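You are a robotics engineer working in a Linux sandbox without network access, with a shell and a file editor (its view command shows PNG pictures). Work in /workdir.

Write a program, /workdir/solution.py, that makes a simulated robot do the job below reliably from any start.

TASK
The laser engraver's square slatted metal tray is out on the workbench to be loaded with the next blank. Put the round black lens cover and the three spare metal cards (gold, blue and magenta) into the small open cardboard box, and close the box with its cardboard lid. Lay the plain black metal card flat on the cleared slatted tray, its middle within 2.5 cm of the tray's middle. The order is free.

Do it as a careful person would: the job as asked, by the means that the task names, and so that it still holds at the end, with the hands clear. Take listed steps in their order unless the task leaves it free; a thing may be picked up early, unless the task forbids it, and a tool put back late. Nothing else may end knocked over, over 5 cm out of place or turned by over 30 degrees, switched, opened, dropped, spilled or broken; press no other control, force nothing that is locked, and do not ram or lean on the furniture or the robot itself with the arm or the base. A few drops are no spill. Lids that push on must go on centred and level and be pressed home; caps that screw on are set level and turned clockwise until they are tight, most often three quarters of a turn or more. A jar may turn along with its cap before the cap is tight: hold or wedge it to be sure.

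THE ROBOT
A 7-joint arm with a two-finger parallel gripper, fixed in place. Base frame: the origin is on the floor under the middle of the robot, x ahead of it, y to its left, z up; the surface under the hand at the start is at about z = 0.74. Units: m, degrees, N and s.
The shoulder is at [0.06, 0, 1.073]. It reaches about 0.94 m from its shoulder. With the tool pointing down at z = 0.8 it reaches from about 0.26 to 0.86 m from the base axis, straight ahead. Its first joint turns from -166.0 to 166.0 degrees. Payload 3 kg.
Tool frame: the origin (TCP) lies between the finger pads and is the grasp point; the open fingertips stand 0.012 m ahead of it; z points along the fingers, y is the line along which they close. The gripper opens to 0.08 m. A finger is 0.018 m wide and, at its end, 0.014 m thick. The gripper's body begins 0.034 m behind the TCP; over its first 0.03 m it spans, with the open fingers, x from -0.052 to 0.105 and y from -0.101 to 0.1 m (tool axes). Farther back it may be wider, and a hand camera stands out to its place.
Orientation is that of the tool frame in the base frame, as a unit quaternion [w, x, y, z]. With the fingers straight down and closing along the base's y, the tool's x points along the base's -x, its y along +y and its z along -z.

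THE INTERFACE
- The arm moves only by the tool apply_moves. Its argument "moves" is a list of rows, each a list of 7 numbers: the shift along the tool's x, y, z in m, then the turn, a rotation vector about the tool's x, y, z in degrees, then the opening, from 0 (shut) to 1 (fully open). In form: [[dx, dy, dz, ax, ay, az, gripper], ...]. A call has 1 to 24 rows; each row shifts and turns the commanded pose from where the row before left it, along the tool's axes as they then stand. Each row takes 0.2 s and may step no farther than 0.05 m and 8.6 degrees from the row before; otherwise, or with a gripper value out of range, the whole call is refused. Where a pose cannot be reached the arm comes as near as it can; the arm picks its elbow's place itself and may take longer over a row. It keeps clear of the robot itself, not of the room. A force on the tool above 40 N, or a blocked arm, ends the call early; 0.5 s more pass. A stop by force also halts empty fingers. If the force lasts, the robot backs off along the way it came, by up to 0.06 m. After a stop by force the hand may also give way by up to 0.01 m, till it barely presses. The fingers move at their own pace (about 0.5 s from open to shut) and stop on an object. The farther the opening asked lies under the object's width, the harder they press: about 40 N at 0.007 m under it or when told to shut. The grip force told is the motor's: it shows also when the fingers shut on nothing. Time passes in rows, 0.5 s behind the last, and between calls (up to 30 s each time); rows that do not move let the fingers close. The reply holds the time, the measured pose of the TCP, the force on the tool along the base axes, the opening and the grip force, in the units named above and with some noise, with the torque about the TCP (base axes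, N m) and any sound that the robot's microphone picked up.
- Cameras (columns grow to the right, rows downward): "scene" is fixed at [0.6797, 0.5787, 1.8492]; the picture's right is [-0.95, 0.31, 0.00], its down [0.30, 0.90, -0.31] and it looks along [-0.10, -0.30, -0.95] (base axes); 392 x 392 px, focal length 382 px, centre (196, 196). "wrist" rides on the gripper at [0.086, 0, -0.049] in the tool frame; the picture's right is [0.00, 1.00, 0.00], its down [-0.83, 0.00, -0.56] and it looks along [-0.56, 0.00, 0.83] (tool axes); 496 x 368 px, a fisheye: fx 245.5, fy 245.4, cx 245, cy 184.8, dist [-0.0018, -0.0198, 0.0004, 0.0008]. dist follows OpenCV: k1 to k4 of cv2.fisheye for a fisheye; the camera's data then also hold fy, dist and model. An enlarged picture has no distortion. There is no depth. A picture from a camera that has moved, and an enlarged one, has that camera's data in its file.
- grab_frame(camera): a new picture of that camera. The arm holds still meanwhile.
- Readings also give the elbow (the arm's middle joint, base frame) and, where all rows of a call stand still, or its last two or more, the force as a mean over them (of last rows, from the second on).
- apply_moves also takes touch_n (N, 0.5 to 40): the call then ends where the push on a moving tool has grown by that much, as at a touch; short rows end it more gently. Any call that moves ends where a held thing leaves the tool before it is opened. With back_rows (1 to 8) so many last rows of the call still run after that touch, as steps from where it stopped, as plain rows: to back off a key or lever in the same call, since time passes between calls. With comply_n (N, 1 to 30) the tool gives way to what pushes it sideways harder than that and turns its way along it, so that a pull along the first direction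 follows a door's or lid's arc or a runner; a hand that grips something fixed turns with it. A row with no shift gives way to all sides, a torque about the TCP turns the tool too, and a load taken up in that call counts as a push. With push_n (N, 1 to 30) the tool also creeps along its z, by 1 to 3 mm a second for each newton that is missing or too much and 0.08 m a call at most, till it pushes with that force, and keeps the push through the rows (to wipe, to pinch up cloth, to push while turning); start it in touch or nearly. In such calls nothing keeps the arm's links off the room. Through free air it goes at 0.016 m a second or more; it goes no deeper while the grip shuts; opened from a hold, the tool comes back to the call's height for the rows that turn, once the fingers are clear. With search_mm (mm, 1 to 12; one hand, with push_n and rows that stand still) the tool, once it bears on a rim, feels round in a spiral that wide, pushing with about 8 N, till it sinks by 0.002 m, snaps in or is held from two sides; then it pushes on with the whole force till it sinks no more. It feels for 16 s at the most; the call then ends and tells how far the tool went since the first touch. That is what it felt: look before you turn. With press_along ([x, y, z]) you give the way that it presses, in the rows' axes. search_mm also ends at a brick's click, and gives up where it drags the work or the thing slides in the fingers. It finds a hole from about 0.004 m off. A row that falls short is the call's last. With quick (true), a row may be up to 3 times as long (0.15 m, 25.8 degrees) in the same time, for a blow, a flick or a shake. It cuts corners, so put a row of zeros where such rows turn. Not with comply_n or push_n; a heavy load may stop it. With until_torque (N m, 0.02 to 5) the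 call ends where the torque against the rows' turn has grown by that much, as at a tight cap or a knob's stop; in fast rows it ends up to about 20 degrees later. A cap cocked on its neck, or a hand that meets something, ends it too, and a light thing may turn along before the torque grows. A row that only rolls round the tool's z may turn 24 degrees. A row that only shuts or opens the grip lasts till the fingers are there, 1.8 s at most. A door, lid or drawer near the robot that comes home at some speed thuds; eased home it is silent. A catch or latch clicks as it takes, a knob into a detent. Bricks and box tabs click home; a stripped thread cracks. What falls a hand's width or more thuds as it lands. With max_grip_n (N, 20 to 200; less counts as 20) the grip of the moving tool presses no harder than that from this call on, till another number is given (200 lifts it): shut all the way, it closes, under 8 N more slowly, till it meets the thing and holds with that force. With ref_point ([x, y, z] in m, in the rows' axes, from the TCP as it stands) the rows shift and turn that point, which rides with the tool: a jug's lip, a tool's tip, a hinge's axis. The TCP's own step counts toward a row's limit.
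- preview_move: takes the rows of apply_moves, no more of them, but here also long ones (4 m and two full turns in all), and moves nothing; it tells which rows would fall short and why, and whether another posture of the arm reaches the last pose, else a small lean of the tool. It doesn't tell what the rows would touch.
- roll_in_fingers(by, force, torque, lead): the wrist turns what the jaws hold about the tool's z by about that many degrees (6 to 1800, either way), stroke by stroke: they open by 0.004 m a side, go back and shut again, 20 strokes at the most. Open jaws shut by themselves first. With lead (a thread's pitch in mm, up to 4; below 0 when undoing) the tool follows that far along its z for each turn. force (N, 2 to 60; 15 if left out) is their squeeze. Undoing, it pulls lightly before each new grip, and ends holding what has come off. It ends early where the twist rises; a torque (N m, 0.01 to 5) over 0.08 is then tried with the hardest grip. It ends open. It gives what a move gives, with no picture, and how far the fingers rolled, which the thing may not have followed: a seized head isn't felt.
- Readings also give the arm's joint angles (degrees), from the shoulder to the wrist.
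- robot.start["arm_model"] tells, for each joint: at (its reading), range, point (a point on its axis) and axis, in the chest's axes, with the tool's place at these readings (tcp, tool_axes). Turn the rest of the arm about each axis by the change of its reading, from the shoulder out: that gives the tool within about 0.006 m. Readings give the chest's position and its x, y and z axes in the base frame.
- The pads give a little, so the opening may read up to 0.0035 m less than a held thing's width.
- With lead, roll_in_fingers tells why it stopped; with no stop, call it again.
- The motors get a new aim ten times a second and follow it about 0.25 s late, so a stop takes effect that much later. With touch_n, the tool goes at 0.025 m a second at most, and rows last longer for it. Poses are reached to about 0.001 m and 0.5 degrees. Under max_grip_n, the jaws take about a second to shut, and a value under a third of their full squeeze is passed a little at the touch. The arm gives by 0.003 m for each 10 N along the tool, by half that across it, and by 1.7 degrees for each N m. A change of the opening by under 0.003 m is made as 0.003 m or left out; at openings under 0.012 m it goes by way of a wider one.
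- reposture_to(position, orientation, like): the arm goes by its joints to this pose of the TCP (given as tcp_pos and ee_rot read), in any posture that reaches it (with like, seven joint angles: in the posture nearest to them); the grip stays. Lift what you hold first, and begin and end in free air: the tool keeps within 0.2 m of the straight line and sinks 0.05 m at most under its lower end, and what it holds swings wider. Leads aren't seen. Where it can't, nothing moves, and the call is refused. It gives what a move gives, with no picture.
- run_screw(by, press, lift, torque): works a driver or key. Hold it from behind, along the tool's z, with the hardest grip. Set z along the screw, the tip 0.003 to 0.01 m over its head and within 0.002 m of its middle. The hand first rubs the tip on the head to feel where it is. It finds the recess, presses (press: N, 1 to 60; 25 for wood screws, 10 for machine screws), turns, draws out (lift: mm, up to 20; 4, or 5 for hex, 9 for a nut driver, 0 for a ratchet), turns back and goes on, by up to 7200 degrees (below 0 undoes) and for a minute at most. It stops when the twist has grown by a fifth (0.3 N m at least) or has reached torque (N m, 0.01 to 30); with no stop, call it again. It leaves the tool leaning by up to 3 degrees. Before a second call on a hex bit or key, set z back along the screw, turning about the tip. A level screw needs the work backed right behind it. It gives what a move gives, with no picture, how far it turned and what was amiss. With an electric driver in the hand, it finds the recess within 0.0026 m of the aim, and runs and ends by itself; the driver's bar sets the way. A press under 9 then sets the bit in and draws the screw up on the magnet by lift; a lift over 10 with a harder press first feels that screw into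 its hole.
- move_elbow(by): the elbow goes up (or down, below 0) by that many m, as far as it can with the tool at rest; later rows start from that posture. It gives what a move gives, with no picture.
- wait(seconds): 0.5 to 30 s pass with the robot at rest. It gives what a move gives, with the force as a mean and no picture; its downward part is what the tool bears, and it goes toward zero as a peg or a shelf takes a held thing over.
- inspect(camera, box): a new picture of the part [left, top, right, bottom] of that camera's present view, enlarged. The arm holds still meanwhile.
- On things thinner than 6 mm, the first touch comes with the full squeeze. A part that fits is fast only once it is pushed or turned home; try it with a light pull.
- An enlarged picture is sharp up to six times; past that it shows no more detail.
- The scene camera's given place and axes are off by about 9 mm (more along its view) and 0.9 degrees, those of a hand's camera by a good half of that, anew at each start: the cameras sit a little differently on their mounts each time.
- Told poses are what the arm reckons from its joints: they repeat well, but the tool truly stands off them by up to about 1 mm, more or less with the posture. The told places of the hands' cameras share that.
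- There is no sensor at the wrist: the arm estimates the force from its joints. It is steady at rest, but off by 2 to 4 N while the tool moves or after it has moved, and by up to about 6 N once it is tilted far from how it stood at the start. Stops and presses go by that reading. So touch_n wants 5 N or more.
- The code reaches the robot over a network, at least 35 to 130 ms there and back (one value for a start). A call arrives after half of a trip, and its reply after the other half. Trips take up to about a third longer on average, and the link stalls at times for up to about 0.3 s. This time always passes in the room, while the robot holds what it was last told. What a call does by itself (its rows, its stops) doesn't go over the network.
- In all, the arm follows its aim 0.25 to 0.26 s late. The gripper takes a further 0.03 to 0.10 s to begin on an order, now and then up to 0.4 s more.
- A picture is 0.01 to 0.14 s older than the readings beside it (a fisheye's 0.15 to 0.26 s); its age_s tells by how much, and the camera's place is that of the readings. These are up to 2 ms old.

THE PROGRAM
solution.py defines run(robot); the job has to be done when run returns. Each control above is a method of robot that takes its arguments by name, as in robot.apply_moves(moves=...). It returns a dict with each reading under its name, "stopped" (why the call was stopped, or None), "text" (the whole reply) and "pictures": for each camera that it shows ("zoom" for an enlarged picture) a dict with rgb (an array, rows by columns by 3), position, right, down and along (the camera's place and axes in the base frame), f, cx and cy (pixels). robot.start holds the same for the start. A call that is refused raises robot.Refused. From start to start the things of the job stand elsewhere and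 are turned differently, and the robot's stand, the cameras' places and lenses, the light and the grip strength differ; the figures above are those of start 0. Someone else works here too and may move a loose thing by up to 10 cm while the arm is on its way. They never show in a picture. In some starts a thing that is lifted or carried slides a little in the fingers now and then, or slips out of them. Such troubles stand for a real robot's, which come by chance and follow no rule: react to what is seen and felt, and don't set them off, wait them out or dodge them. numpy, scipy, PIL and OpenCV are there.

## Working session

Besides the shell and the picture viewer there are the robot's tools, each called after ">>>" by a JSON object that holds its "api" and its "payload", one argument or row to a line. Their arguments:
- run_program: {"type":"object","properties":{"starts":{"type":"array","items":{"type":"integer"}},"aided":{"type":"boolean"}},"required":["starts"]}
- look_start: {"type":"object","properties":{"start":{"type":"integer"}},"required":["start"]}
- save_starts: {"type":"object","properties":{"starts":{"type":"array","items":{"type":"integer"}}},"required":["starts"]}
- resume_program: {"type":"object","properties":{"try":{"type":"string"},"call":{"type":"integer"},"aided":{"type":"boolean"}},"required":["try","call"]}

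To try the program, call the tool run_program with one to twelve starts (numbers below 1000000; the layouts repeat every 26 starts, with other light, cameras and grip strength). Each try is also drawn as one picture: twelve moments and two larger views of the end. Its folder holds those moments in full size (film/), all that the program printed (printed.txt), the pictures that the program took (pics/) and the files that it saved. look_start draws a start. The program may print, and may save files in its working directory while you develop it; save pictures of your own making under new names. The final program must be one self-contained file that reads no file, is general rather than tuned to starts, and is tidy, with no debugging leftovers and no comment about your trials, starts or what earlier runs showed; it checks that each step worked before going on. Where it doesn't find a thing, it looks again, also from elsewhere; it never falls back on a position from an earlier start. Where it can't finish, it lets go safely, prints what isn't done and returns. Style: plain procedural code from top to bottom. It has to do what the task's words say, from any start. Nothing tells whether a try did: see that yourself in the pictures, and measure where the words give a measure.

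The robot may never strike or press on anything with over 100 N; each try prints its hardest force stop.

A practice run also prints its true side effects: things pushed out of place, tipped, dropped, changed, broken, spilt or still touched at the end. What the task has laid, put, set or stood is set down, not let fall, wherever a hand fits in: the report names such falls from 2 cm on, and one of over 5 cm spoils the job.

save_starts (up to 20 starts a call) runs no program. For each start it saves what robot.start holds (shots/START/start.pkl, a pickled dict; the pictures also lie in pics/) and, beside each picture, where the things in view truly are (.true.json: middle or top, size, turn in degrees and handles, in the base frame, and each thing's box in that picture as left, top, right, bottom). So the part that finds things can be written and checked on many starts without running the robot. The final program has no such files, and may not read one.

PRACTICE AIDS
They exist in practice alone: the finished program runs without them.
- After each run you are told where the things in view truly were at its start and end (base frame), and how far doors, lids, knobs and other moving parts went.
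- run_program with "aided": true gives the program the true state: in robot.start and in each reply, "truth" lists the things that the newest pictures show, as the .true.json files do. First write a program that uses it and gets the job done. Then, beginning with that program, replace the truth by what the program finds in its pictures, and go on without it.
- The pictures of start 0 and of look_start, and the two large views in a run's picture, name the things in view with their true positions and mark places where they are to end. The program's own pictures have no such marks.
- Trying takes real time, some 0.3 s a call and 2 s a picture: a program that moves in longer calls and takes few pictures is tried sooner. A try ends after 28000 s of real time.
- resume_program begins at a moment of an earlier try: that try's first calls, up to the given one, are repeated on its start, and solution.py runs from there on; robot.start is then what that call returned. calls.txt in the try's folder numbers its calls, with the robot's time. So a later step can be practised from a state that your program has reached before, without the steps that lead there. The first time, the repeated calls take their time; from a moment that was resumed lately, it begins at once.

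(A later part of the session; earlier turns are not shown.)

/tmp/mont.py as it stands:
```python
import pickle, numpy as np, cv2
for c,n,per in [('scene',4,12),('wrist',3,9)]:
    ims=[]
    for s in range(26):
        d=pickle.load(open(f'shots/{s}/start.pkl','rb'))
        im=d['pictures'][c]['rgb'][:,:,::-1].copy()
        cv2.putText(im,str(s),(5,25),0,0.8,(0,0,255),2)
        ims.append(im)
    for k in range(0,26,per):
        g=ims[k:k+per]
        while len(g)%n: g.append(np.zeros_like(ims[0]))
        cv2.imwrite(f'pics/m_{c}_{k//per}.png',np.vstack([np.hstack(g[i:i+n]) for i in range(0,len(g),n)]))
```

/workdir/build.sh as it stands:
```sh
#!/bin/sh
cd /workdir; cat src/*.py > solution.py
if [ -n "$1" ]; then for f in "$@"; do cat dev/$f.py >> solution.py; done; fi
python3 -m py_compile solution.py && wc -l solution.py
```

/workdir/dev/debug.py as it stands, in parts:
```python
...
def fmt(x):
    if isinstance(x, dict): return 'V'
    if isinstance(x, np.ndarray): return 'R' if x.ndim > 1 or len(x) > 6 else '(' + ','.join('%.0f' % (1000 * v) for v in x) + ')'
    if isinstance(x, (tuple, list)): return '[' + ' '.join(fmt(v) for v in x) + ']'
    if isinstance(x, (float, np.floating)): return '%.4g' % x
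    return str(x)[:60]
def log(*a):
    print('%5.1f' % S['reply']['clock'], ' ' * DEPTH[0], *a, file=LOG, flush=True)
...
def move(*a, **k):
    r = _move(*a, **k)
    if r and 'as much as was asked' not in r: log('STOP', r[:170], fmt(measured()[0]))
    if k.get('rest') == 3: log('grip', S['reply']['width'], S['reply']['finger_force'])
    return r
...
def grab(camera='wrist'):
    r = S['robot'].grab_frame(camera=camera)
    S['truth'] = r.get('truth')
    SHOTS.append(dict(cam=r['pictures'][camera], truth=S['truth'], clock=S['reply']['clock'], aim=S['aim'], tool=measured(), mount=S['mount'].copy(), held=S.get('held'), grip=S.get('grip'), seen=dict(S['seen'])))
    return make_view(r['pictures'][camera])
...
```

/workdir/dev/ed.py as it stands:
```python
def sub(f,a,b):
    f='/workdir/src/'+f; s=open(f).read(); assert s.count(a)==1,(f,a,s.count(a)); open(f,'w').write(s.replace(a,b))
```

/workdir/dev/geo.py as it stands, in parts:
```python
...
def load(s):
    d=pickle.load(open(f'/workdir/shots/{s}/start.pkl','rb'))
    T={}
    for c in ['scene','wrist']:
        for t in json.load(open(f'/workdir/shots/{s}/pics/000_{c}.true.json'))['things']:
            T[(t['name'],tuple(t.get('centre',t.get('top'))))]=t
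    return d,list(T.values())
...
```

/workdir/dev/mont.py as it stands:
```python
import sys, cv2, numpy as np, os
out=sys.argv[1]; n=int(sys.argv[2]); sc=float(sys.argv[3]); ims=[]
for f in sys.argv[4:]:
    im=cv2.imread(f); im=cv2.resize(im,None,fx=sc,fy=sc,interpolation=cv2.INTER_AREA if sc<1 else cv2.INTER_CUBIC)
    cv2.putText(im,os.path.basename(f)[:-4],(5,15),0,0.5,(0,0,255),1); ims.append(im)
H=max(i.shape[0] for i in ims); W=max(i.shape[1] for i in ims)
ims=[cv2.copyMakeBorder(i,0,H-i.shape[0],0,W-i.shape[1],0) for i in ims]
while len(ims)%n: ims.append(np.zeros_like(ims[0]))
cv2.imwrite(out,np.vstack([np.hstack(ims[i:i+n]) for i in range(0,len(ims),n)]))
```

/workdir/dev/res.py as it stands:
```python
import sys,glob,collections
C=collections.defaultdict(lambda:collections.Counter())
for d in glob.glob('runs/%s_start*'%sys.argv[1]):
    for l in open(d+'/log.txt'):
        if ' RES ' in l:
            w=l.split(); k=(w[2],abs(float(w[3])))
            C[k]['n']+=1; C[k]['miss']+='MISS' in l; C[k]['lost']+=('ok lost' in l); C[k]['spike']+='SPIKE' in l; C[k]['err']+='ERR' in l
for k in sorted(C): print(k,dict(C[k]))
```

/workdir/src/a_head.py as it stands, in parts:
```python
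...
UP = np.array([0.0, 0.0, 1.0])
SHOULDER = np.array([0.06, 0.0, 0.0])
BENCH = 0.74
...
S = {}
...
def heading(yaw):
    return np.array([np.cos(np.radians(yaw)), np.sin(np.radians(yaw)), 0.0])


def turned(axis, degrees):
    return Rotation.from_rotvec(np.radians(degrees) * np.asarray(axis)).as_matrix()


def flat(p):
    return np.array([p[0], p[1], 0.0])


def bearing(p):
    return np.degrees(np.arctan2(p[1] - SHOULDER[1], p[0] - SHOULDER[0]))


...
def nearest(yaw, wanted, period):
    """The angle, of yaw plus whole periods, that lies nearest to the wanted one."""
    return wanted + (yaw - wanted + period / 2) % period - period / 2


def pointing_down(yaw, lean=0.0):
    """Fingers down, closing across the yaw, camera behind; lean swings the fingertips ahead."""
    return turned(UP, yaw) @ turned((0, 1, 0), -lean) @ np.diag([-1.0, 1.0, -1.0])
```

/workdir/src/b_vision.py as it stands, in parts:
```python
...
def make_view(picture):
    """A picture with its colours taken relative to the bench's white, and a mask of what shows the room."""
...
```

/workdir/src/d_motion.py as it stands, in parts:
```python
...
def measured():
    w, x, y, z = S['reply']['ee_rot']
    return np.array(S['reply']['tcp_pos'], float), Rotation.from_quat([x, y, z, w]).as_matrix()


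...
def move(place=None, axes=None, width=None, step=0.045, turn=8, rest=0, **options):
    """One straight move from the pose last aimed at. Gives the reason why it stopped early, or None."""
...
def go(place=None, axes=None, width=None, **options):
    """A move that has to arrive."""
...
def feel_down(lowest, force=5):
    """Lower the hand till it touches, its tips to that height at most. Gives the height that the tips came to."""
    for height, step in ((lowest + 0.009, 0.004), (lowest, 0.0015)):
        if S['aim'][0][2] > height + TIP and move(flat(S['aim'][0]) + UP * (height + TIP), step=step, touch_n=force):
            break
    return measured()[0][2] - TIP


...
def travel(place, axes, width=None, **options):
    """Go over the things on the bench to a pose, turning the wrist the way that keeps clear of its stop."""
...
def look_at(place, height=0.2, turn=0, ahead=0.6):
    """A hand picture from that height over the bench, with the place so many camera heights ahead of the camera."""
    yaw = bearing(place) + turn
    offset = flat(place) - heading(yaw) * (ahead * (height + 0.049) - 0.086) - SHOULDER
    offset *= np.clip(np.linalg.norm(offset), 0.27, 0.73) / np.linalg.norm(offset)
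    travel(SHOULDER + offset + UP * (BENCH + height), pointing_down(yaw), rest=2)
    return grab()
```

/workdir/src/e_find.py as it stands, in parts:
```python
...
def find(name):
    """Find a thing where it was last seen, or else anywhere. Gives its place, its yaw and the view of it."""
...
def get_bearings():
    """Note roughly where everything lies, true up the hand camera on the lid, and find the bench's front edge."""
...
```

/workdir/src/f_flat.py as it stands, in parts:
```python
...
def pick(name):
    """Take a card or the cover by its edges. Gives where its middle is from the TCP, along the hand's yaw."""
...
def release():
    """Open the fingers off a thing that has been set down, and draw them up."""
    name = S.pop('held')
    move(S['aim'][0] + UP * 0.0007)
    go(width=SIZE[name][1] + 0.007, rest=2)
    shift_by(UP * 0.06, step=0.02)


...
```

```bash
cd /workdir && python3 dev/res.py 026; for s in 12 11 16 5; do echo == $s; grep "REL\|lost\|RAISED\|STOP.*limit\|grip.* 0\.[0-9]$" runs/026_start$s/log.txt | cut -c1-100; done
```

```text
('0.003', 0.0) {'n': 16, 'miss': 0, 'lost': 1, 'spike': 0, 'err': 0}
('0.005', 0.0) {'n': 16, 'miss': 0, 'lost': 3, 'spike': 0, 'err': 0}
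('0.008', 0.0) {'n': 16, 'miss': 0, 'lost': 5, 'spike': 0, 'err': 0}
== 12
 67.5   grip 0.0493 0.1
114.7   STOP stopped in row 2: the force on the tool passed its limit at 40 N (the readings are from
115.9  RES 0.008 0 23.0 ok lost 1.2
189.3   STOP stopped in row 1: the force on the tool passed its limit at 40 N (the readings are from
189.3   grip 0.0542 0.0
265.6  RES 0.005 0 24.5 ok lost 1.1
440.2  REL (-1,-2,-0) 90.0 0 0.0151 33.4
449.1  REL (-1,-1,0) 89.0 27 0.0151 32.9
456.5  REL (-1,-1,-0) 89.0 27 0.0151 33.1
463.6  REL (-0,-1,0) 89.0 27 0.0151 32.7
470.8  REL (-0,-1,0) 89.0 27 0.0151 33.4
478.0  REL (-1,-0,-0) 89.0 27 0.0151 33.4
485.2  REL (-0,-1,0) 89.0 27 0.0151 33.4
492.4  REL (-0,-0,-0) 89.0 27 0.0151 32.9
== 11
 70.7   STOP stopped in row 1: the force on the tool passed its limit at 40 N (the readings are from
155.2  RES 0.003 0 13.1 ok lost 6.0
166.4    STOP stopped in row 6: the force on the tool passed its limit at 40 N (the readings are fro
169.5   STOP stopped in row 2: the force on the tool passed its limit at 40 N (the readings are from
169.5   grip 0.0539 0.7
184.8   STOP stopped in row 1: the force on the tool passed its limit at 40 N (the readings are from
184.8   grip 0.0539 0.0
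241.2    STOP stopped in row 5: the force on the tool passed its limit at 40 N (the readings are fro
247.6  RES 0.008 0 29.8 ok lost 2.5
261.9   STOP stopped in row 1: the force on the tool passed its limit at 40 N (the readings are from
261.9   grip 0.0542 0.0
308.4   STOP stopped in row 1: the force on the tool passed its limit at 40 N (the readings are from
308.4   grip 0.0542 0.1
324.4   STOP stopped in row 2: the force on the tool passed its limit at 40 N (the readings are from
324.4   grip 0.0632 0.3
449.4  RES 0.005 0 18.0 ok lost 1.3
466.0  RES 0.008 0 29.1 ok lost 1.3
== 16
 95.7    STOP stopped in row 5: the force on the tool passed its limit at 40 N (the readings are fro
167.2  RES 0.005 0 26.5 ok lost 6.0
185.4  RES 0.008 0 42.8 ok lost 3.2
199.8   STOP stopped in row 2: the force on the tool passed its limit at 40 N (the readings are from
199.8   grip 0.0507 0.2
375.6  RES 0.008 0 42.3 ok lost 4.9
473.0  REL (-0,-0,0) -18.0 0 0.0151 43.0
482.4  REL (-1,-1,-0) -18.0 27 0.0151 42.5
490.0  REL (-1,0,-0) -18.0 27 0.0151 43.3
497.7  REL (-0,-1,-1) -18.0 27 0.0151 43.1
505.3  REL (-0,-1,-1) -18.0 27 0.0151 42.8
513.1  REL (-0,-1,-0) -18.0 27 0.0151 43.2
520.7  REL (-1,0,-0) -18.0 27 0.0151 43.2
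528.4  REL (-1,-0,-1) -18.0 27 0.0151 43.0
== 5
216.2   STOP stopped in row 2: the force on the tool passed its limit at 40 N (the readings are from
216.2   grip 0.0542 0.1
260.9   STOP stopped in row 1: the force on the tool passed its limit at 40 N (the readings are from
260.9   grip 0.0542 0.0
501.6  REL (0,-0,-0) -70.0 0 0.0151 23.9
510.6  REL (-0,-1,-0) -71.0 27 0.0151 23.5
518.0  REL (0,-1,-0) -71.0 27 0.0151 23.8
525.4  REL (-0,-0,1) -71.0 27 0.0151 24.0
532.7  REL (-0,-0,-0) -71.0 27 0.0151 24.0
540.1  REL (0,-0,-0) -71.0 27 0.0151 23.9
547.4  REL (-0,-1,0) -71.0 27 0.0151 23.7
554.8  REL (-0,-0,0) -71.0 27 0.0151 24.3
```

```bash
cd /workdir && tail -8 runs/026_start11/log.txt | cut -c1-150; tail -6 runs/026_start11/calls.txt; ls runs/026_start11/film | tail -3; python3 - <<'E'
import sys,pickle; sys.path.insert(0,'dev')
SH=pickle.load(open('runs/026_start11/shots.pkl','rb'))
print(SH[-1]['seen'])
E
python3 dev/mont.py /tmp/a.png 2 1 runs/026_start11/film/1[01]*.png
```

```text
452.8   ERR magenta card (-1,0) 0.0
452.8   plan_grasp [magenta card (323,331,0) 20 V] -> [(0,0,0) (323,331,0) 20]
460.8   feel_down [0.736] -> 0.74
464.7   grip 0.0528 29.1
466.0  STOP stopped in row 3: the held thing left the tool; the commanded pose is now the measured one (322,331,784)
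466.0  RES 0.008 0 29.1 ok lost 1.3
466.0  free_hand []
470.6  mount (1,-6,-9,0,8,-5)
326 463.0 s apply_moves
327 464.7 s apply_moves
328 466.0 s apply_moves
329 467.6 s apply_moves
330 469.7 s apply_moves
331 470.6 s apply_moves
09_324s.png
10_401s.png
11_471s.png
{'box': (array([0.64368928, 0.50602728, 0.        ]), 40.0), 'lid': (array([0.58370072, 0.23531448, 0.        ]), np.float64(45.11419140347881)), 'tray': (array([0.27968928, 0.48202728, 0.        ]), 40.0), 'cover': (array([0.27568928, 0.49402728, 0.        ]), 0.0), 'magenta card': (array([0.3249, 0.3313, 0.    ]), 0.0), 'blue card': (array([0.41968928, 0.29802728, 0.        ]), 20.0), 'gold card': (array([0.08368928, 0.67002728, 0.        ]), 150.0), 'black card': (array([0.17968928, 0.72602728, 0.        ]), 40.0)}
```

View /tmp/a.png

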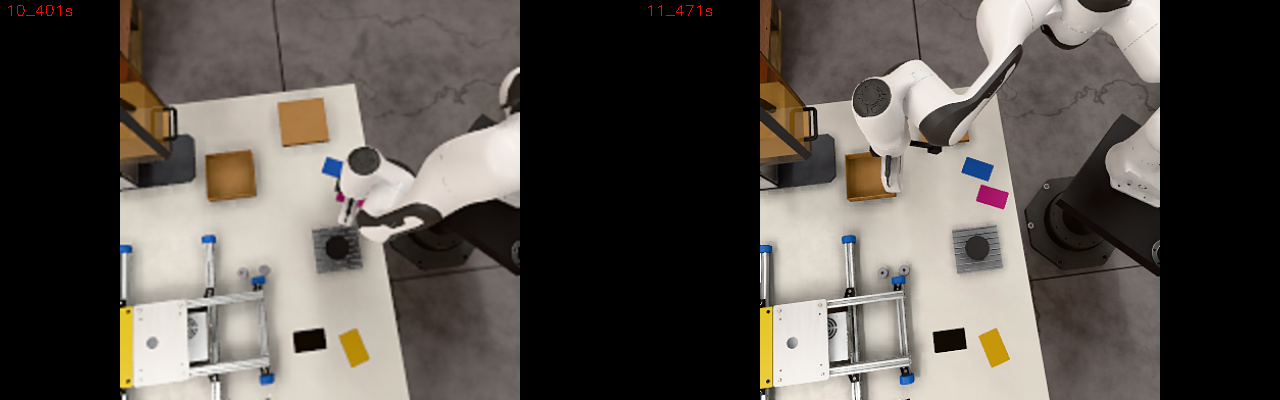

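```bash
cd /workdir && python3 - <<'E'
import sys; sys.path.insert(0,'dev')
from ed import sub
sub('d_motion.py',"""    travel(SHOULDER + offset + UP * (BENCH + height), pointing_down(yaw), rest=2)
""","""    travel(SHOULDER + offset + UP * (BENCH + height), pointing_down(yaw), rest=2)
    if abs((S['reply']['elbow'] - SHOULDER) @ heading(bearing(SHOULDER + offset) + 90)) > 0.08:
        S['robot'].move_elbow(by=0.3)
        go(rest=2)
""")
s=open('dev/debug.py').read()
s=s.replace("    if k.get('rest') == 3:","    if 'out of reach' in S['reply']['text']: log('SHORT', [l[48:190] for l in S['reply']['text'].split('\\n') if 'out of reach' in l], np.round(S['reply']['joint angles']), fmt(measured()[0]))\n    if k.get('rest') == 3:")
s=s.replace("seen=dict(S['seen'])))","seen=dict(S['seen']), edge=S.get('edge'), ahead=S.get('ahead'), q=S['reply']['joint angles'], elbow=S['reply']['elbow']))")
open('dev/debug.py','w').write(s)
E
cat > dev/x1.py <<'E'

def _run(robot):
    S.clear()
    S.update(robot=robot, reply=robot.start, width=0.08, mount=np.zeros(6), seen={}, stowed=set(), pulled=np.zeros(3))
    S['aim'] = measured()
    scene = make_view(robot.start['pictures']['scene'])
    S['ahead'] = bearing(scene['position'] + scene['axes'][:, 2] * (BENCH - scene['position'][2]) / scene['axes'][2, 2])
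    get_bearings()
    name = 'magenta card'; W = .054; rng = np.random.default_rng(int(abs(S['mount'][0]) * 1e6))
    pick(name); release(); home, yaw, _ = find(name); known = False
    for roll in (0, .35, -.35, 0, .2, -.2):
      for var, pre, press, end, lean in (('P', .057, 2, .051, 0), ('Q', .0545, 2, .0513, 0), ('R', .0552, 2, .052, 0), ('S', .0558, 2, .0526, 0), ('T', .0552, 3.5, .052, 0), ('U', .0552, 2, .052, 1)):
        try:
            if not known: place, yaw, _ = find(name); yaw = nearest(yaw, bearing(place), 180)
            known = False; y = yaw + rng.uniform(-1.2, 1.2)
            travel(place + UP * (BENCH + .03) + heading(yaw + 90) * rng.uniform(-.002, .002), turned(heading(y), roll) @ pointing_down(y, lean), W + .012)
            h = feel_down(BENCH - .004); st = [S['reply']['stopped'] and S['reply']['stopped'].replace('limit', 'lim DOWN')]
            st.append(move(width=np.array([.0625, .059, pre]) if pre < .056 else np.array([.063, .06, pre]), rest=1)); w0, f0 = S['reply']['width'], S['reply']['finger_force']
            st.append(move(S['aim'][0] - UP * press / 1000))
            st.append(move(width=np.array([.054, end]) if var == 'P' else np.array([end]), rest=2))
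            w, f = S['reply']['width'], S['reply']['finger_force']; ok = f > 2; kept = False
            if ok:
                S['held'] = name; p0 = flat(S['aim'][0]); ax = S['aim'][1]
                try:
                    go(p0 + UP * .78, step=.025); go(home + UP * .78, turned(UP, 20) @ ax, step=.025, turn=5); go(home + UP * .78 + heading(yaw) * .01, ax, turn=5); go(home + UP * .765, rest=10); kept = S['reply']['finger_force'] > 2
                    feel_down(BENCH - .004); place, yaw, known = home, y, kept
                except Trouble: pass
                move(S['aim'][0] + UP * .0007); move(width=.061, rest=1); S['seen'][name] = home, yaw; del S['held']
            move(S['aim'][0] + UP * .02)
            log('RES', var, int(roll != 0), 'h%.4f' % h, 'pre w%.4f f%.1f' % (w0, f0), 'w%.4f f%.1f' % (w, f), 'ok' if ok else 'MISS', 'kept' if kept else 'lost', 'SPIKE' if any(s and 'limit' in s for s in st) else '', 'DOWN' if st[0] and 'DOWN' in st[0] else '')
        except Trouble as e: log('RES', var, 0, 'ERR', e); S['aim'] = measured()
E
sed -i "s/C\[k\]\['err'\]+='ERR' in l/C[k]['err']+='ERR' in l; C[k]['down']+='DOWN' in l/" dev/res.py
./build.sh debug x1
```

```text
1037 solution.py
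```

>>> {"api": "run_program", "payload": {
  "starts": [11,12,16,5,1,37,22,18,21,2]
}}

```text
start 11: the program ran to its end; ended at 814 s after 620 calls; force stops 6, the hardest at 40 N; side effects: card magenta was dropped, not set down; metal card was let fall 18 cm into its place; picture: runs/027_start11/film.png
truly, at the start (base frame, m): black lens cover middle [0.269, 0.481, 0.759], turned -45.0 degrees; small mailing box middle [0.642, 0.502, 0.757], turned -45.0 degrees; metal card middle [0.076, 0.662, 0.74], turned -119.0 degrees; metal card middle [0.327, 0.334, 0.74], turned -70.0 degrees; metal card middle [0.41, 0.29, 0.74], turned -72.0 degrees; mailing box lid middle [0.584, 0.235, 0.748], turned 45.0 degrees; metal card middle [0.18, 0.719, 0.74], turned -45.0 degrees; slatted laser bed top [0.269, 0.481, 0.755], turned -44.0 degrees; slatted aluminium tray middle [0.269, 0.481, 0.747], turned -45.0 degrees
truly, at the end (base frame, m): black lens cover middle [0.269, 0.481, 0.759], turned -45.0 degrees; small mailing box middle [0.642, 0.502, 0.757], turned -45.0 degrees; metal card middle [0.076, 0.662, 0.74], turned -119.0 degrees; metal card middle [0.326, 0.334, 0.741], turned 3.0 degrees; metal card middle [0.396, 0.304, 0.74], turned -72.0 degrees; mailing box lid middle [0.584, 0.235, 0.748], turned 45.0 degrees; metal card middle [0.18, 0.719, 0.74], turned -45.0 degrees; slatted laser bed top [0.269, 0.481, 0.755], turned -44.0 degrees; slatted aluminium tray middle [0.269, 0.481, 0.747], turned -45.0 degrees; grey spacer middle [0.392, 0.651, 0.748], turned -45.0 degrees; grey spacer middle [0.433, 0.693, 0.748], turned -45.0 degrees
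truly, parts that move: amber laser shield slides from 0 (shut) to 165 (open) mm: 165 at the start, 165 to 165 on the way, 165 at the end

start 12: the program ran to its end; ended at 824 s after 640 calls; force stops 3, the hardest at 40 N; side effects: none; picture: runs/027_start12/film.png
truly, at the start (base frame, m): black lens cover middle [0.63, 0.15, 0.759], turned -90.0 degrees; small mailing box middle [0.866, -0.083, 0.757], turned 83.0 degrees; metal card middle [0.552, 0.633, 0.74], turned 119.0 degrees; metal card middle [0.708, 0.029, 0.74], turned 122.0 degrees; metal card middle [0.59, -0.266, 0.74], turned -73.0 degrees; mailing box lid middle [0.633, -0.123, 0.748], turned 89.0 degrees; metal card middle [0.676, 0.349, 0.74], turned -90.0 degrees; slatted laser bed top [0.63, 0.15, 0.755], turned -89.0 degrees; slatted aluminium tray middle [0.63, 0.15, 0.747], turned -90.0 degrees
truly, at the end (base frame, m): black lens cover middle [0.63, 0.15, 0.759], turned -90.0 degrees; small mailing box middle [0.866, -0.083, 0.757], turned 83.0 degrees; metal card middle [0.552, 0.633, 0.74], turned 119.0 degrees; metal card middle [0.708, 0.026, 0.74], turned 127.0 degrees; metal card middle [0.59, -0.266, 0.74], turned -73.0 degrees; mailing box lid middle [0.633, -0.123, 0.748], turned 89.0 degrees; metal card middle [0.676, 0.349, 0.74], turned -90.0 degrees; slatted laser bed top [0.63, 0.15, 0.755], turned -89.0 degrees; slatted aluminium tray middle [0.63, 0.15, 0.747], turned -90.0 degrees; grey spacer middle [0.838, 0.184, 0.748], turned -90.0 degrees; grey spacer middle [0.897, 0.184, 0.748], turned -90.0 degrees
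truly, parts that move: amber laser shield slides from 0 (shut) to 165 (open) mm: 165 at the start, 165 to 165 on the way, 165 at the end

start 16: the program crashed; ended at 44 s after 29 calls; force stops 1, the hardest at 40 N; side effects: none; picture: runs/027_start16/film.png
truly, at the start (base frame, m): black lens cover middle [0.375, 0.587, 0.759], turned -45.0 degrees; small mailing box middle [0.679, 0.58, 0.757], turned -68.0 degrees; metal card middle [0.131, 0.706, 0.74], turned 25.0 degrees; metal card middle [0.475, 0.385, 0.74], turned 121.0 degrees; metal card middle [0.569, 0.335, 0.74], turned -40.0 degrees; mailing box lid middle [0.742, 0.389, 0.748], turned -45.0 degrees; metal card middle [0.295, 0.83, 0.74], turned -45.0 degrees; slatted laser bed top [0.375, 0.587, 0.755], turned -44.0 degrees
truly, at the end (base frame, m): black lens cover middle [0.375, 0.587, 0.759], turned -45.0 degrees; small mailing box middle [0.679, 0.58, 0.757], turned -68.0 degrees; metal card middle [0.131, 0.706, 0.74], turned 25.0 degrees; metal card middle [0.474, 0.385, 0.74], turned 120.0 degrees; metal card middle [0.569, 0.335, 0.74], turned -40.0 degrees; mailing box lid middle [0.742, 0.389, 0.748], turned -45.0 degrees; metal card middle [0.295, 0.83, 0.74], turned -45.0 degrees; slatted laser bed top [0.375, 0.587, 0.755], turned -44.0 degrees; slatted aluminium tray middle [0.375, 0.587, 0.747], turned -45.0 degrees; grey spacer middle [0.497, 0.758, 0.748], turned -45.0 degrees; grey spacer middle [0.539, 0.799, 0.748], turned -45.0 degrees
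truly, parts that move: amber laser shield slides from 0 (shut) to 165 (open) mm: 165 at the start, 165 to 165 on the way, 165 at the end
Traceback (most recent call last):
  File "solution.py", line 1003, in run
    try: _run(robot)
         ~~~~^^^^^^^
  File "solution.py", line 1016, in _run
    pick(name); release(); home, yaw, _ = find(name); known = False
                ~~~~~~~^^
  File "solution.py", line 620, in release
    go(width=SIZE[name][1] + 0.007, rest=2)
    ~~^^^^^^^^^^^^^^^^^^^^^^^^^^^^^^^^^^^^^
  File "solution.py", line 373, in go
    raise Trouble(f'the arm {stopped}')
<run_path>.Trouble: the arm stopped in row 1: the force on the tool passed its limit at 40 N (the readings are from after the stop); the commanded pose is now the measured one

start 5: the program ran to its end; ended at 837 s after 640 calls; force stops 3, the hardest at 40 N; side effects: none; picture: runs/027_start5/film.png
truly, at the start (base frame, m): black lens cover middle [0.63, 0.15, 0.759], turned -90.0 degrees; small mailing box middle [0.809, -0.109, 0.757], turned 137.0 degrees; metal card middle [0.721, 0.557, 0.74], turned 33.0 degrees; metal card middle [0.556, 0.008, 0.74], turned -68.0 degrees; metal card middle [0.602, -0.102, 0.74], turned -163.0 degrees; mailing box lid middle [0.595, -0.242, 0.748], turned -96.0 degrees; metal card middle [0.543, 0.344, 0.74], turned -90.0 degrees; slatted laser bed top [0.63, 0.15, 0.755], turned -89.0 degrees; slatted aluminium tray middle [0.63, 0.15, 0.747], turned -90.0 degrees
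truly, at the end (base frame, m): black lens cover middle [0.63, 0.15, 0.759], turned -90.0 degrees; small mailing box middle [0.809, -0.109, 0.757], turned 137.0 degrees; metal card middle [0.721, 0.557, 0.74], turned 33.0 degrees; metal card middle [0.554, 0.006, 0.74], turned -65.0 degrees; metal card middle [0.602, -0.102, 0.74], turned -163.0 degrees; mailing box lid middle [0.595, -0.242, 0.748], turned -96.0 degrees; metal card middle [0.543, 0.344, 0.74], turned -90.0 degrees; slatted laser bed top [0.63, 0.15, 0.755], turned -89.0 degrees; slatted aluminium tray middle [0.63, 0.15, 0.747], turned -90.0 degrees; grey spacer middle [0.838, 0.183, 0.748], turned -90.0 degrees; grey spacer middle [0.897, 0.183, 0.748], turned -90.0 degrees

start 1: the program ran to its end; ended at 833 s after 628 calls; force stops 2, the hardest at 40 N; side effects: none; picture: runs/027_start1/film.png
truly, at the start (base frame, m): black lens cover middle [0.375, 0.516, 0.759], turned -45.0 degrees; small mailing box middle [0.608, 0.509, 0.757], turned -45.0 degrees; metal card middle [0.12, 0.627, 0.74], turned 30.0 degrees; metal card middle [0.517, 0.301, 0.74], turned 62.0 degrees; metal card middle [0.672, 0.19, 0.74], turned 33.0 degrees; mailing box lid middle [0.73, 0.357, 0.748], turned -74.0 degrees; metal card middle [0.172, 0.767, 0.74], turned -45.0 degrees; slatted laser bed top [0.375, 0.516, 0.755], turned -44.0 degrees; slatted aluminium tray middle [0.375, 0.516, 0.747], turned -45.0 degrees
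truly, at the end (base frame, m): black lens cover middle [0.375, 0.516, 0.759], turned -45.0 degrees; small mailing box middle [0.608, 0.509, 0.757], turned -45.0 degrees; metal card middle [0.12, 0.627, 0.74], turned 30.0 degrees; metal card middle [0.513, 0.301, 0.74], turned 87.0 degrees; metal card middle [0.672, 0.19, 0.74], turned 33.0 degrees; mailing box lid middle [0.73, 0.357, 0.748], turned -74.0 degrees; metal card middle [0.172, 0.767, 0.74], turned -45.0 degrees; slatted laser bed top [0.375, 0.516, 0.755], turned -44.0 degrees; slatted aluminium tray middle [0.375, 0.516, 0.747], turned -45.0 degrees; grey spacer middle [0.497, 0.687, 0.748], turned -45.0 degrees; grey spacer middle [0.539, 0.729, 0.748], turned -45.0 degrees
truly, parts that move: amber laser shield slides from 0 (shut) to 165 (open) mm: 165 at the start, 165 to 165 on the way, 165 at the end

start 37: the program crashed; ended at 60 s after 42 calls; force stops 1, the hardest at 40 N; side effects: none; picture: runs/027_start37/film.png
truly, at the start (base frame, m): black lens cover middle [0.269, 0.481, 0.759], turned -45.0 degrees; small mailing box middle [0.642, 0.502, 0.757], turned -45.0 degrees; metal card middle [0.076, 0.662, 0.74], turned -119.0 degrees; metal card middle [0.327, 0.334, 0.74], turned -70.0 degrees; metal card middle [0.41, 0.29, 0.74], turned -72.0 degrees; mailing box lid middle [0.584, 0.235, 0.748], turned 45.0 degrees; metal card middle [0.18, 0.719, 0.74], turned -45.0 degrees; slatted laser bed top [0.269, 0.481, 0.755], turned -44.0 degrees; slatted aluminium tray middle [0.269, 0.481, 0.747], turned -45.0 degrees
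truly, at the end (base frame, m): black lens cover middle [0.269, 0.481, 0.759], turned -45.0 degrees; small mailing box middle [0.642, 0.502, 0.757], turned -45.0 degrees; metal card middle [0.076, 0.662, 0.74], turned -119.0 degrees; metal card middle [0.377, 0.398, 0.74], turned -70.0 degrees; metal card middle [0.41, 0.29, 0.74], turned -72.0 degrees; mailing box lid middle [0.584, 0.235, 0.748], turned 45.0 degrees; metal card middle [0.18, 0.719, 0.74], turned -45.0 degrees; slatted laser bed top [0.269, 0.481, 0.755], turned -44.0 degrees; slatted aluminium tray middle [0.269, 0.481, 0.747], turned -45.0 degrees; grey spacer middle [0.391, 0.651, 0.748], turned -45.0 degrees; grey spacer middle [0.433, 0.693, 0.748], turned -45.0 degrees
truly, parts that move: amber laser shield slides from 0 (shut) to 165 (open) mm: 165 at the start, 165 to 165 on the way, 165 at the end
Traceback (most recent call last):
  File "solution.py", line 1003, in run
    try: _run(robot)
         ~~~~^^^^^^^
  File "solution.py", line 1016, in _run
    pick(name); release(); home, yaw, _ = find(name); known = False
                ~~~~~~~^^
  File "solution.py", line 620, in release
    go(width=SIZE[name][1] + 0.007, rest=2)
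    ~~^^^^^^^^^^^^^^^^^^^^^^^^^^^^^^^^^^^^^
  File "solution.py", line 373, in go
    raise Trouble(f'the arm {stopped}')
<run_path>.Trouble: the arm stopped in row 2: the force on the tool passed its limit at 40 N (the readings are from after the stop); the commanded pose is now the measured one

start 22: the program ran to its end; ended at 573 s after 464 calls; force stops 2, the hardest at 40 N; side effects: slat tray was pushed out of place; picture: runs/027_start22/film.png
truly, at the start (base frame, m): black lens cover middle [0.304, 0.516, 0.759], turned -45.0 degrees; small mailing box middle [0.561, 0.512, 0.757], turned -150.0 degrees; metal card middle [0.18, 0.785, 0.74], turned 146.0 degrees; metal card middle [0.395, 0.405, 0.74], turned -72.0 degrees; metal card middle [0.474, 0.367, 0.74], turned -30.0 degrees; mailing box lid middle [0.601, 0.228, 0.748], turned 103.0 degrees; metal card middle [0.187, 0.596, 0.74], turned -45.0 degrees; slatted laser bed top [0.304, 0.516, 0.755], turned -44.0 degrees
truly, at the end (base frame, m): black lens cover middle [0.341, 0.493, 0.759], turned -42.0 degrees; small mailing box middle [0.561, 0.512, 0.757], turned -150.0 degrees; metal card middle [0.18, 0.785, 0.74], turned 146.0 degrees; metal card middle [0.405, 0.424, 0.741], turned -41.0 degrees; metal card middle [0.474, 0.367, 0.74], turned -30.0 degrees; mailing box lid middle [0.601, 0.228, 0.748], turned 103.0 degrees; metal card middle [0.187, 0.596, 0.74], turned -45.0 degrees; slatted laser bed top [0.348, 0.487, 0.755], turned -40.0 degrees; slatted aluminium tray middle [0.348, 0.487, 0.747], turned -41.0 degrees; grey spacer middle [0.427, 0.687, 0.748], turned -45.0 degrees; grey spacer middle [0.469, 0.728, 0.748], turned -45.0 degrees
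truly, parts that move: amber laser shield slides from 0 (shut) to 165 (open) mm: 165 at the start, 165 to 165 on the way, 165 at the end

start 18: the program ran to its end; ended at 445 s after 395 calls; force stops 0; side effects: none; picture: runs/027_start18/film.png
truly, at the start (base frame, m): black lens cover middle [0.304, 0.516, 0.759], turned -45.0 degrees; small mailing box middle [0.641, 0.561, 0.757], turned 114.0 degrees; metal card middle [0.234, 0.757, 0.74], turned 19.0 degrees; metal card middle [0.545, 0.407, 0.74], turned -44.0 degrees; metal card middle [0.419, 0.456, 0.74], turned -151.0 degrees; mailing box lid middle [0.67, 0.245, 0.748], turned -128.0 degrees; metal card middle [0.066, 0.654, 0.74], turned -45.0 degrees; slatted laser bed top [0.304, 0.516, 0.755], turned -44.0 degrees
truly, at the end (base frame, m): black lens cover middle [0.304, 0.516, 0.759], turned -45.0 degrees; small mailing box middle [0.641, 0.561, 0.757], turned 114.0 degrees; metal card middle [0.234, 0.757, 0.74], turned 19.0 degrees; metal card middle [0.589, 0.38, 0.74], turned -36.0 degrees; metal card middle [0.419, 0.456, 0.74], turned -151.0 degrees; mailing box lid middle [0.641, 0.283, 0.748], turned -126.0 degrees; metal card middle [0.066, 0.654, 0.74], turned -45.0 degrees; slatted laser bed top [0.304, 0.516, 0.755], turned -44.0 degrees; slatted aluminium tray middle [0.304, 0.516, 0.747], turned -45.0 degrees; grey spacer middle [0.427, 0.687, 0.748], turned -45.0 degrees; grey spacer middle [0.468, 0.729, 0.748], turned -45.0 degrees; amber laser shield middle [0.846, 0.599, 1.06], slid to 0.165 (shut 0.0, open 0.165); laser engraver middle [0.868, 0.666, 0.92], turned -45.0 degrees
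truly, parts that move: amber laser shield slides from 0 (shut) to 165 (open) mm: 165 at the start, 165 to 165 on the way, 165 at the end

start 21: the program ran to its end; ended at 609 s after 493 calls; force stops 2, the hardest at 40 N; side effects: slat tray was pushed out of place; picture: runs/027_start21/film.png
truly, at the start (base frame, m): black lens cover middle [0.339, 0.339, 0.759], turned -45.0 degrees; small mailing box middle [0.646, 0.346, 0.757], turned 157.0 degrees; metal card middle [0.152, 0.716, 0.74], turned 169.0 degrees; metal card middle [0.439, 0.192, 0.74], turned -16.0 degrees; metal card middle [0.502, 0.106, 0.74], turned -45.0 degrees; mailing box lid middle [0.629, 0.055, 0.748], turned -163.0 degrees; metal card middle [0.157, 0.382, 0.74], turned -45.0 degrees; slatted laser bed top [0.339, 0.339, 0.755], turned -44.0 degrees; slatted aluminium tray middle [0.339, 0.339, 0.747], turned -45.0 degrees; grey spacer middle [0.462, 0.51, 0.748], turned -45.0 degrees; grey spacer middle [0.504, 0.552, 0.748], turned -45.0 degrees; engraved slate coaster middle [0.233, 0.819, 0.743], turned -34.0 degrees; bubble wrap sleeve middle [0.235, 0.823, 0.74], its own corners [[0.143, 0.81, 0.74], [0.242, 0.73, 0.74], [0.327, 0.837, 0.74], [0.228, 0.917, 0.74]], 100% lying open
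truly, at the end (base frame, m): black lens cover middle [0.32, 0.384, 0.759], turned -47.0 degrees; small mailing box middle [0.646, 0.346, 0.757], turned 157.0 degrees; metal card middle [0.152, 0.716, 0.74], turned 169.0 degrees; metal card middle [0.267, 0.468, 0.748], turned -48.0 degrees; metal card middle [0.502, 0.106, 0.74], turned -45.0 degrees; mailing box lid middle [0.629, 0.055, 0.748], turned -163.0 degrees; metal card middle [0.157, 0.382, 0.74], turned -45.0 degrees; slatted laser bed top [0.312, 0.4, 0.755], turned -47.0 degrees; slatted aluminium tray middle [0.312, 0.4, 0.747], turned -48.0 degrees; grey spacer middle [0.462, 0.51, 0.748], turned -45.0 degrees; grey spacer middle [0.504, 0.552, 0.748], turned -45.0 degrees; engraved slate coaster middle [0.233, 0.819, 0.743], turned -34.0 degrees; bubble wrap sleeve middle [0.235, 0.823, 0.74], its own corners [[0.143, 0.81, 0.74], [0.242, 0.73, 0.74], [0.327, 0.837, 0.74], [0.228, 0.917, 0.74]], 100% lying open; aluminium arm stand middle [0.541, 0.797, 0.78], turned -45.0 degrees
truly, parts that move: amber laser shield slides from 0 (shut) to 165 (open) mm: 165 at the start, 165 to 165 on the way, 165 at the end

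start 2: the program crashed; ended at 44 s after 29 calls; force stops 1, the hardest at 40 N; side effects: none; picture: runs/027_start2/film.png
truly, at the start (base frame, m): black lens cover middle [0.268, 0.552, 0.759], turned -45.0 degrees; small mailing box middle [0.631, 0.52, 0.757], turned 48.0 degrees; metal card middle [0.004, 0.843, 0.74], turned -122.0 degrees; metal card middle [0.311, 0.403, 0.74], turned -127.0 degrees; metal card middle [0.455, 0.369, 0.74], turned -10.0 degrees; mailing box lid middle [0.556, 0.241, 0.748], turned -72.0 degrees; metal card middle [0.303, 0.688, 0.74], turned -45.0 degrees; slatted laser bed top [0.268, 0.552, 0.755], turned -44.0 degrees; slatted aluminium tray middle [0.268, 0.552, 0.747], turned -45.0 degrees; grey spacer middle [0.391, 0.722, 0.748], turned -45.0 degrees
truly, at the end (base frame, m): black lens cover middle [0.268, 0.552, 0.759], turned -45.0 degrees; small mailing box middle [0.631, 0.52, 0.757], turned 48.0 degrees; metal card middle [0.004, 0.843, 0.74], turned -122.0 degrees; metal card middle [0.311, 0.403, 0.74], turned -126.0 degrees; metal card middle [0.455, 0.369, 0.74], turned -10.0 degrees; mailing box lid middle [0.556, 0.241, 0.748], turned -72.0 degrees; metal card middle [0.303, 0.688, 0.74], turned -45.0 degrees; slatted laser bed top [0.268, 0.552, 0.755], turned -44.0 degrees; slatted aluminium tray middle [0.268, 0.552, 0.747], turned -45.0 degrees; grey spacer middle [0.391, 0.722, 0.748], turned -45.0 degrees; grey spacer middle [0.433, 0.764, 0.748], turned -45.0 degrees
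Traceback (most recent call last):
  File "solution.py", line 1003, in run
    try: _run(robot)
         ~~~~^^^^^^^
  File "solution.py", line 1016, in _run
    pick(name); release(); home, yaw, _ = find(name); known = False
                ~~~~~~~^^
  File "solution.py", line 620, in release
    go(width=SIZE[name][1] + 0.007, rest=2)
    ~~^^^^^^^^^^^^^^^^^^^^^^^^^^^^^^^^^^^^^
  File "solution.py", line 373, in go
    raise Trouble(f'the arm {stopped}')
<run_path>.Trouble: the arm stopped in row 1: the force on the tool passed its limit at 40 N (the readings are from after the stop); the commanded pose is now the measured one
```

```bash
cd /workdir && python3 dev/res.py 027; for d in runs/027_start*; do echo $d lost $(grep "ok lost" $d/log.txt | awk '{print $3 $10}') miss $(grep "MISS" $d/log.txt | awk '{print $3}') S: $(grep "RES S" $d/log.txt | awk '{print $10}' | head -2) Q: $(grep "RES Q" $d/log.txt | awk '{print $8,$10}' | head -2); done
```

```text
('P', 0.0) {'n': 14, 'miss': 5, 'lost': 0, 'spike': 1, 'err': 0, 'down': 0}
('P', 1.0) {'n': 28, 'miss': 12, 'lost': 2, 'spike': 4, 'err': 0, 'down': 0}
('Q', 0.0) {'n': 16, 'miss': 4, 'lost': 2, 'spike': 0, 'err': 2, 'down': 1}
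('Q', 1.0) {'n': 26, 'miss': 9, 'lost': 1, 'spike': 0, 'err': 0, 'down': 0}
('R', 0.0) {'n': 14, 'miss': 4, 'lost': 2, 'spike': 2, 'err': 0, 'down': 0}
('R', 1.0) {'n': 28, 'miss': 10, 'lost': 2, 'spike': 1, 'err': 0, 'down': 0}
('S', 0.0) {'n': 14, 'miss': 4, 'lost': 3, 'spike': 0, 'err': 0, 'down': 0}
('S', 1.0) {'n': 28, 'miss': 10, 'lost': 2, 'spike': 2, 'err': 0, 'down': 0}
('T', 0.0) {'n': 14, 'miss': 4, 'lost': 3, 'spike': 3, 'err': 0, 'down': 0}
('T', 1.0) {'n': 28, 'miss': 10, 'lost': 1, 'spike': 1, 'err': 0, 'down': 0}
('U', 0.0) {'n': 14, 'miss': 4, 'lost': 0, 'spike': 0, 'err': 0, 'down': 0}
('U', 1.0) {'n': 28, 'miss': 10, 'lost': 1, 'spike': 1, 'err': 0, 'down': 0}
runs/027_start1 lost Rf8.8 Sf6.6 Pf11.6 Qf12.1 Rf8.8 Qf10.9 Tf5.9 miss S: f6.6 f5.8 Q: f0.1 f11.2 f0.1 f12.1
runs/027_start11 lost Sf4.5 Tf3.9 Sf6.4 Pf11.9 Rf8.4 miss P S: f4.5 f6.0 Q: f0.0 f12.3 f0.0 f11.3
runs/027_start12 lost Tf2.2 Sf6.5 Rf9.4 Uf6.3 Sf7.1 miss S: f6.5 f6.8 Q: f0.0 f11.8 f0.1 f11.9
runs/027_start16 lost miss S: Q:
runs/027_start18 lost miss P Q R S T U P Q R S T U P Q R S T U P Q R S T U P Q R S T U P Q R S T U S: f0.4 f0.0 Q: f0.2 f0.3 f0.1 f0.1
runs/027_start2 lost miss S: Q:
runs/027_start21 lost miss P Q R S T U P Q R S T U P Q R S T U P Q R S T U S: f4.5 f4.4 Q: f0.0 f13.6 f0.0 f10.9
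runs/027_start22 lost Qf4.8 Tf4.3 miss P P R S T U P Q R S T U P Q R S T U P Q R S T U S: f2.6 f2.6 Q: f0.0 f4.8 f0.1 f4.5
runs/027_start37 lost miss S: Q:
runs/027_start5 lost miss P S: f3.0 f3.9 Q: f0.0 f7.7 f0.1 f7.1
```

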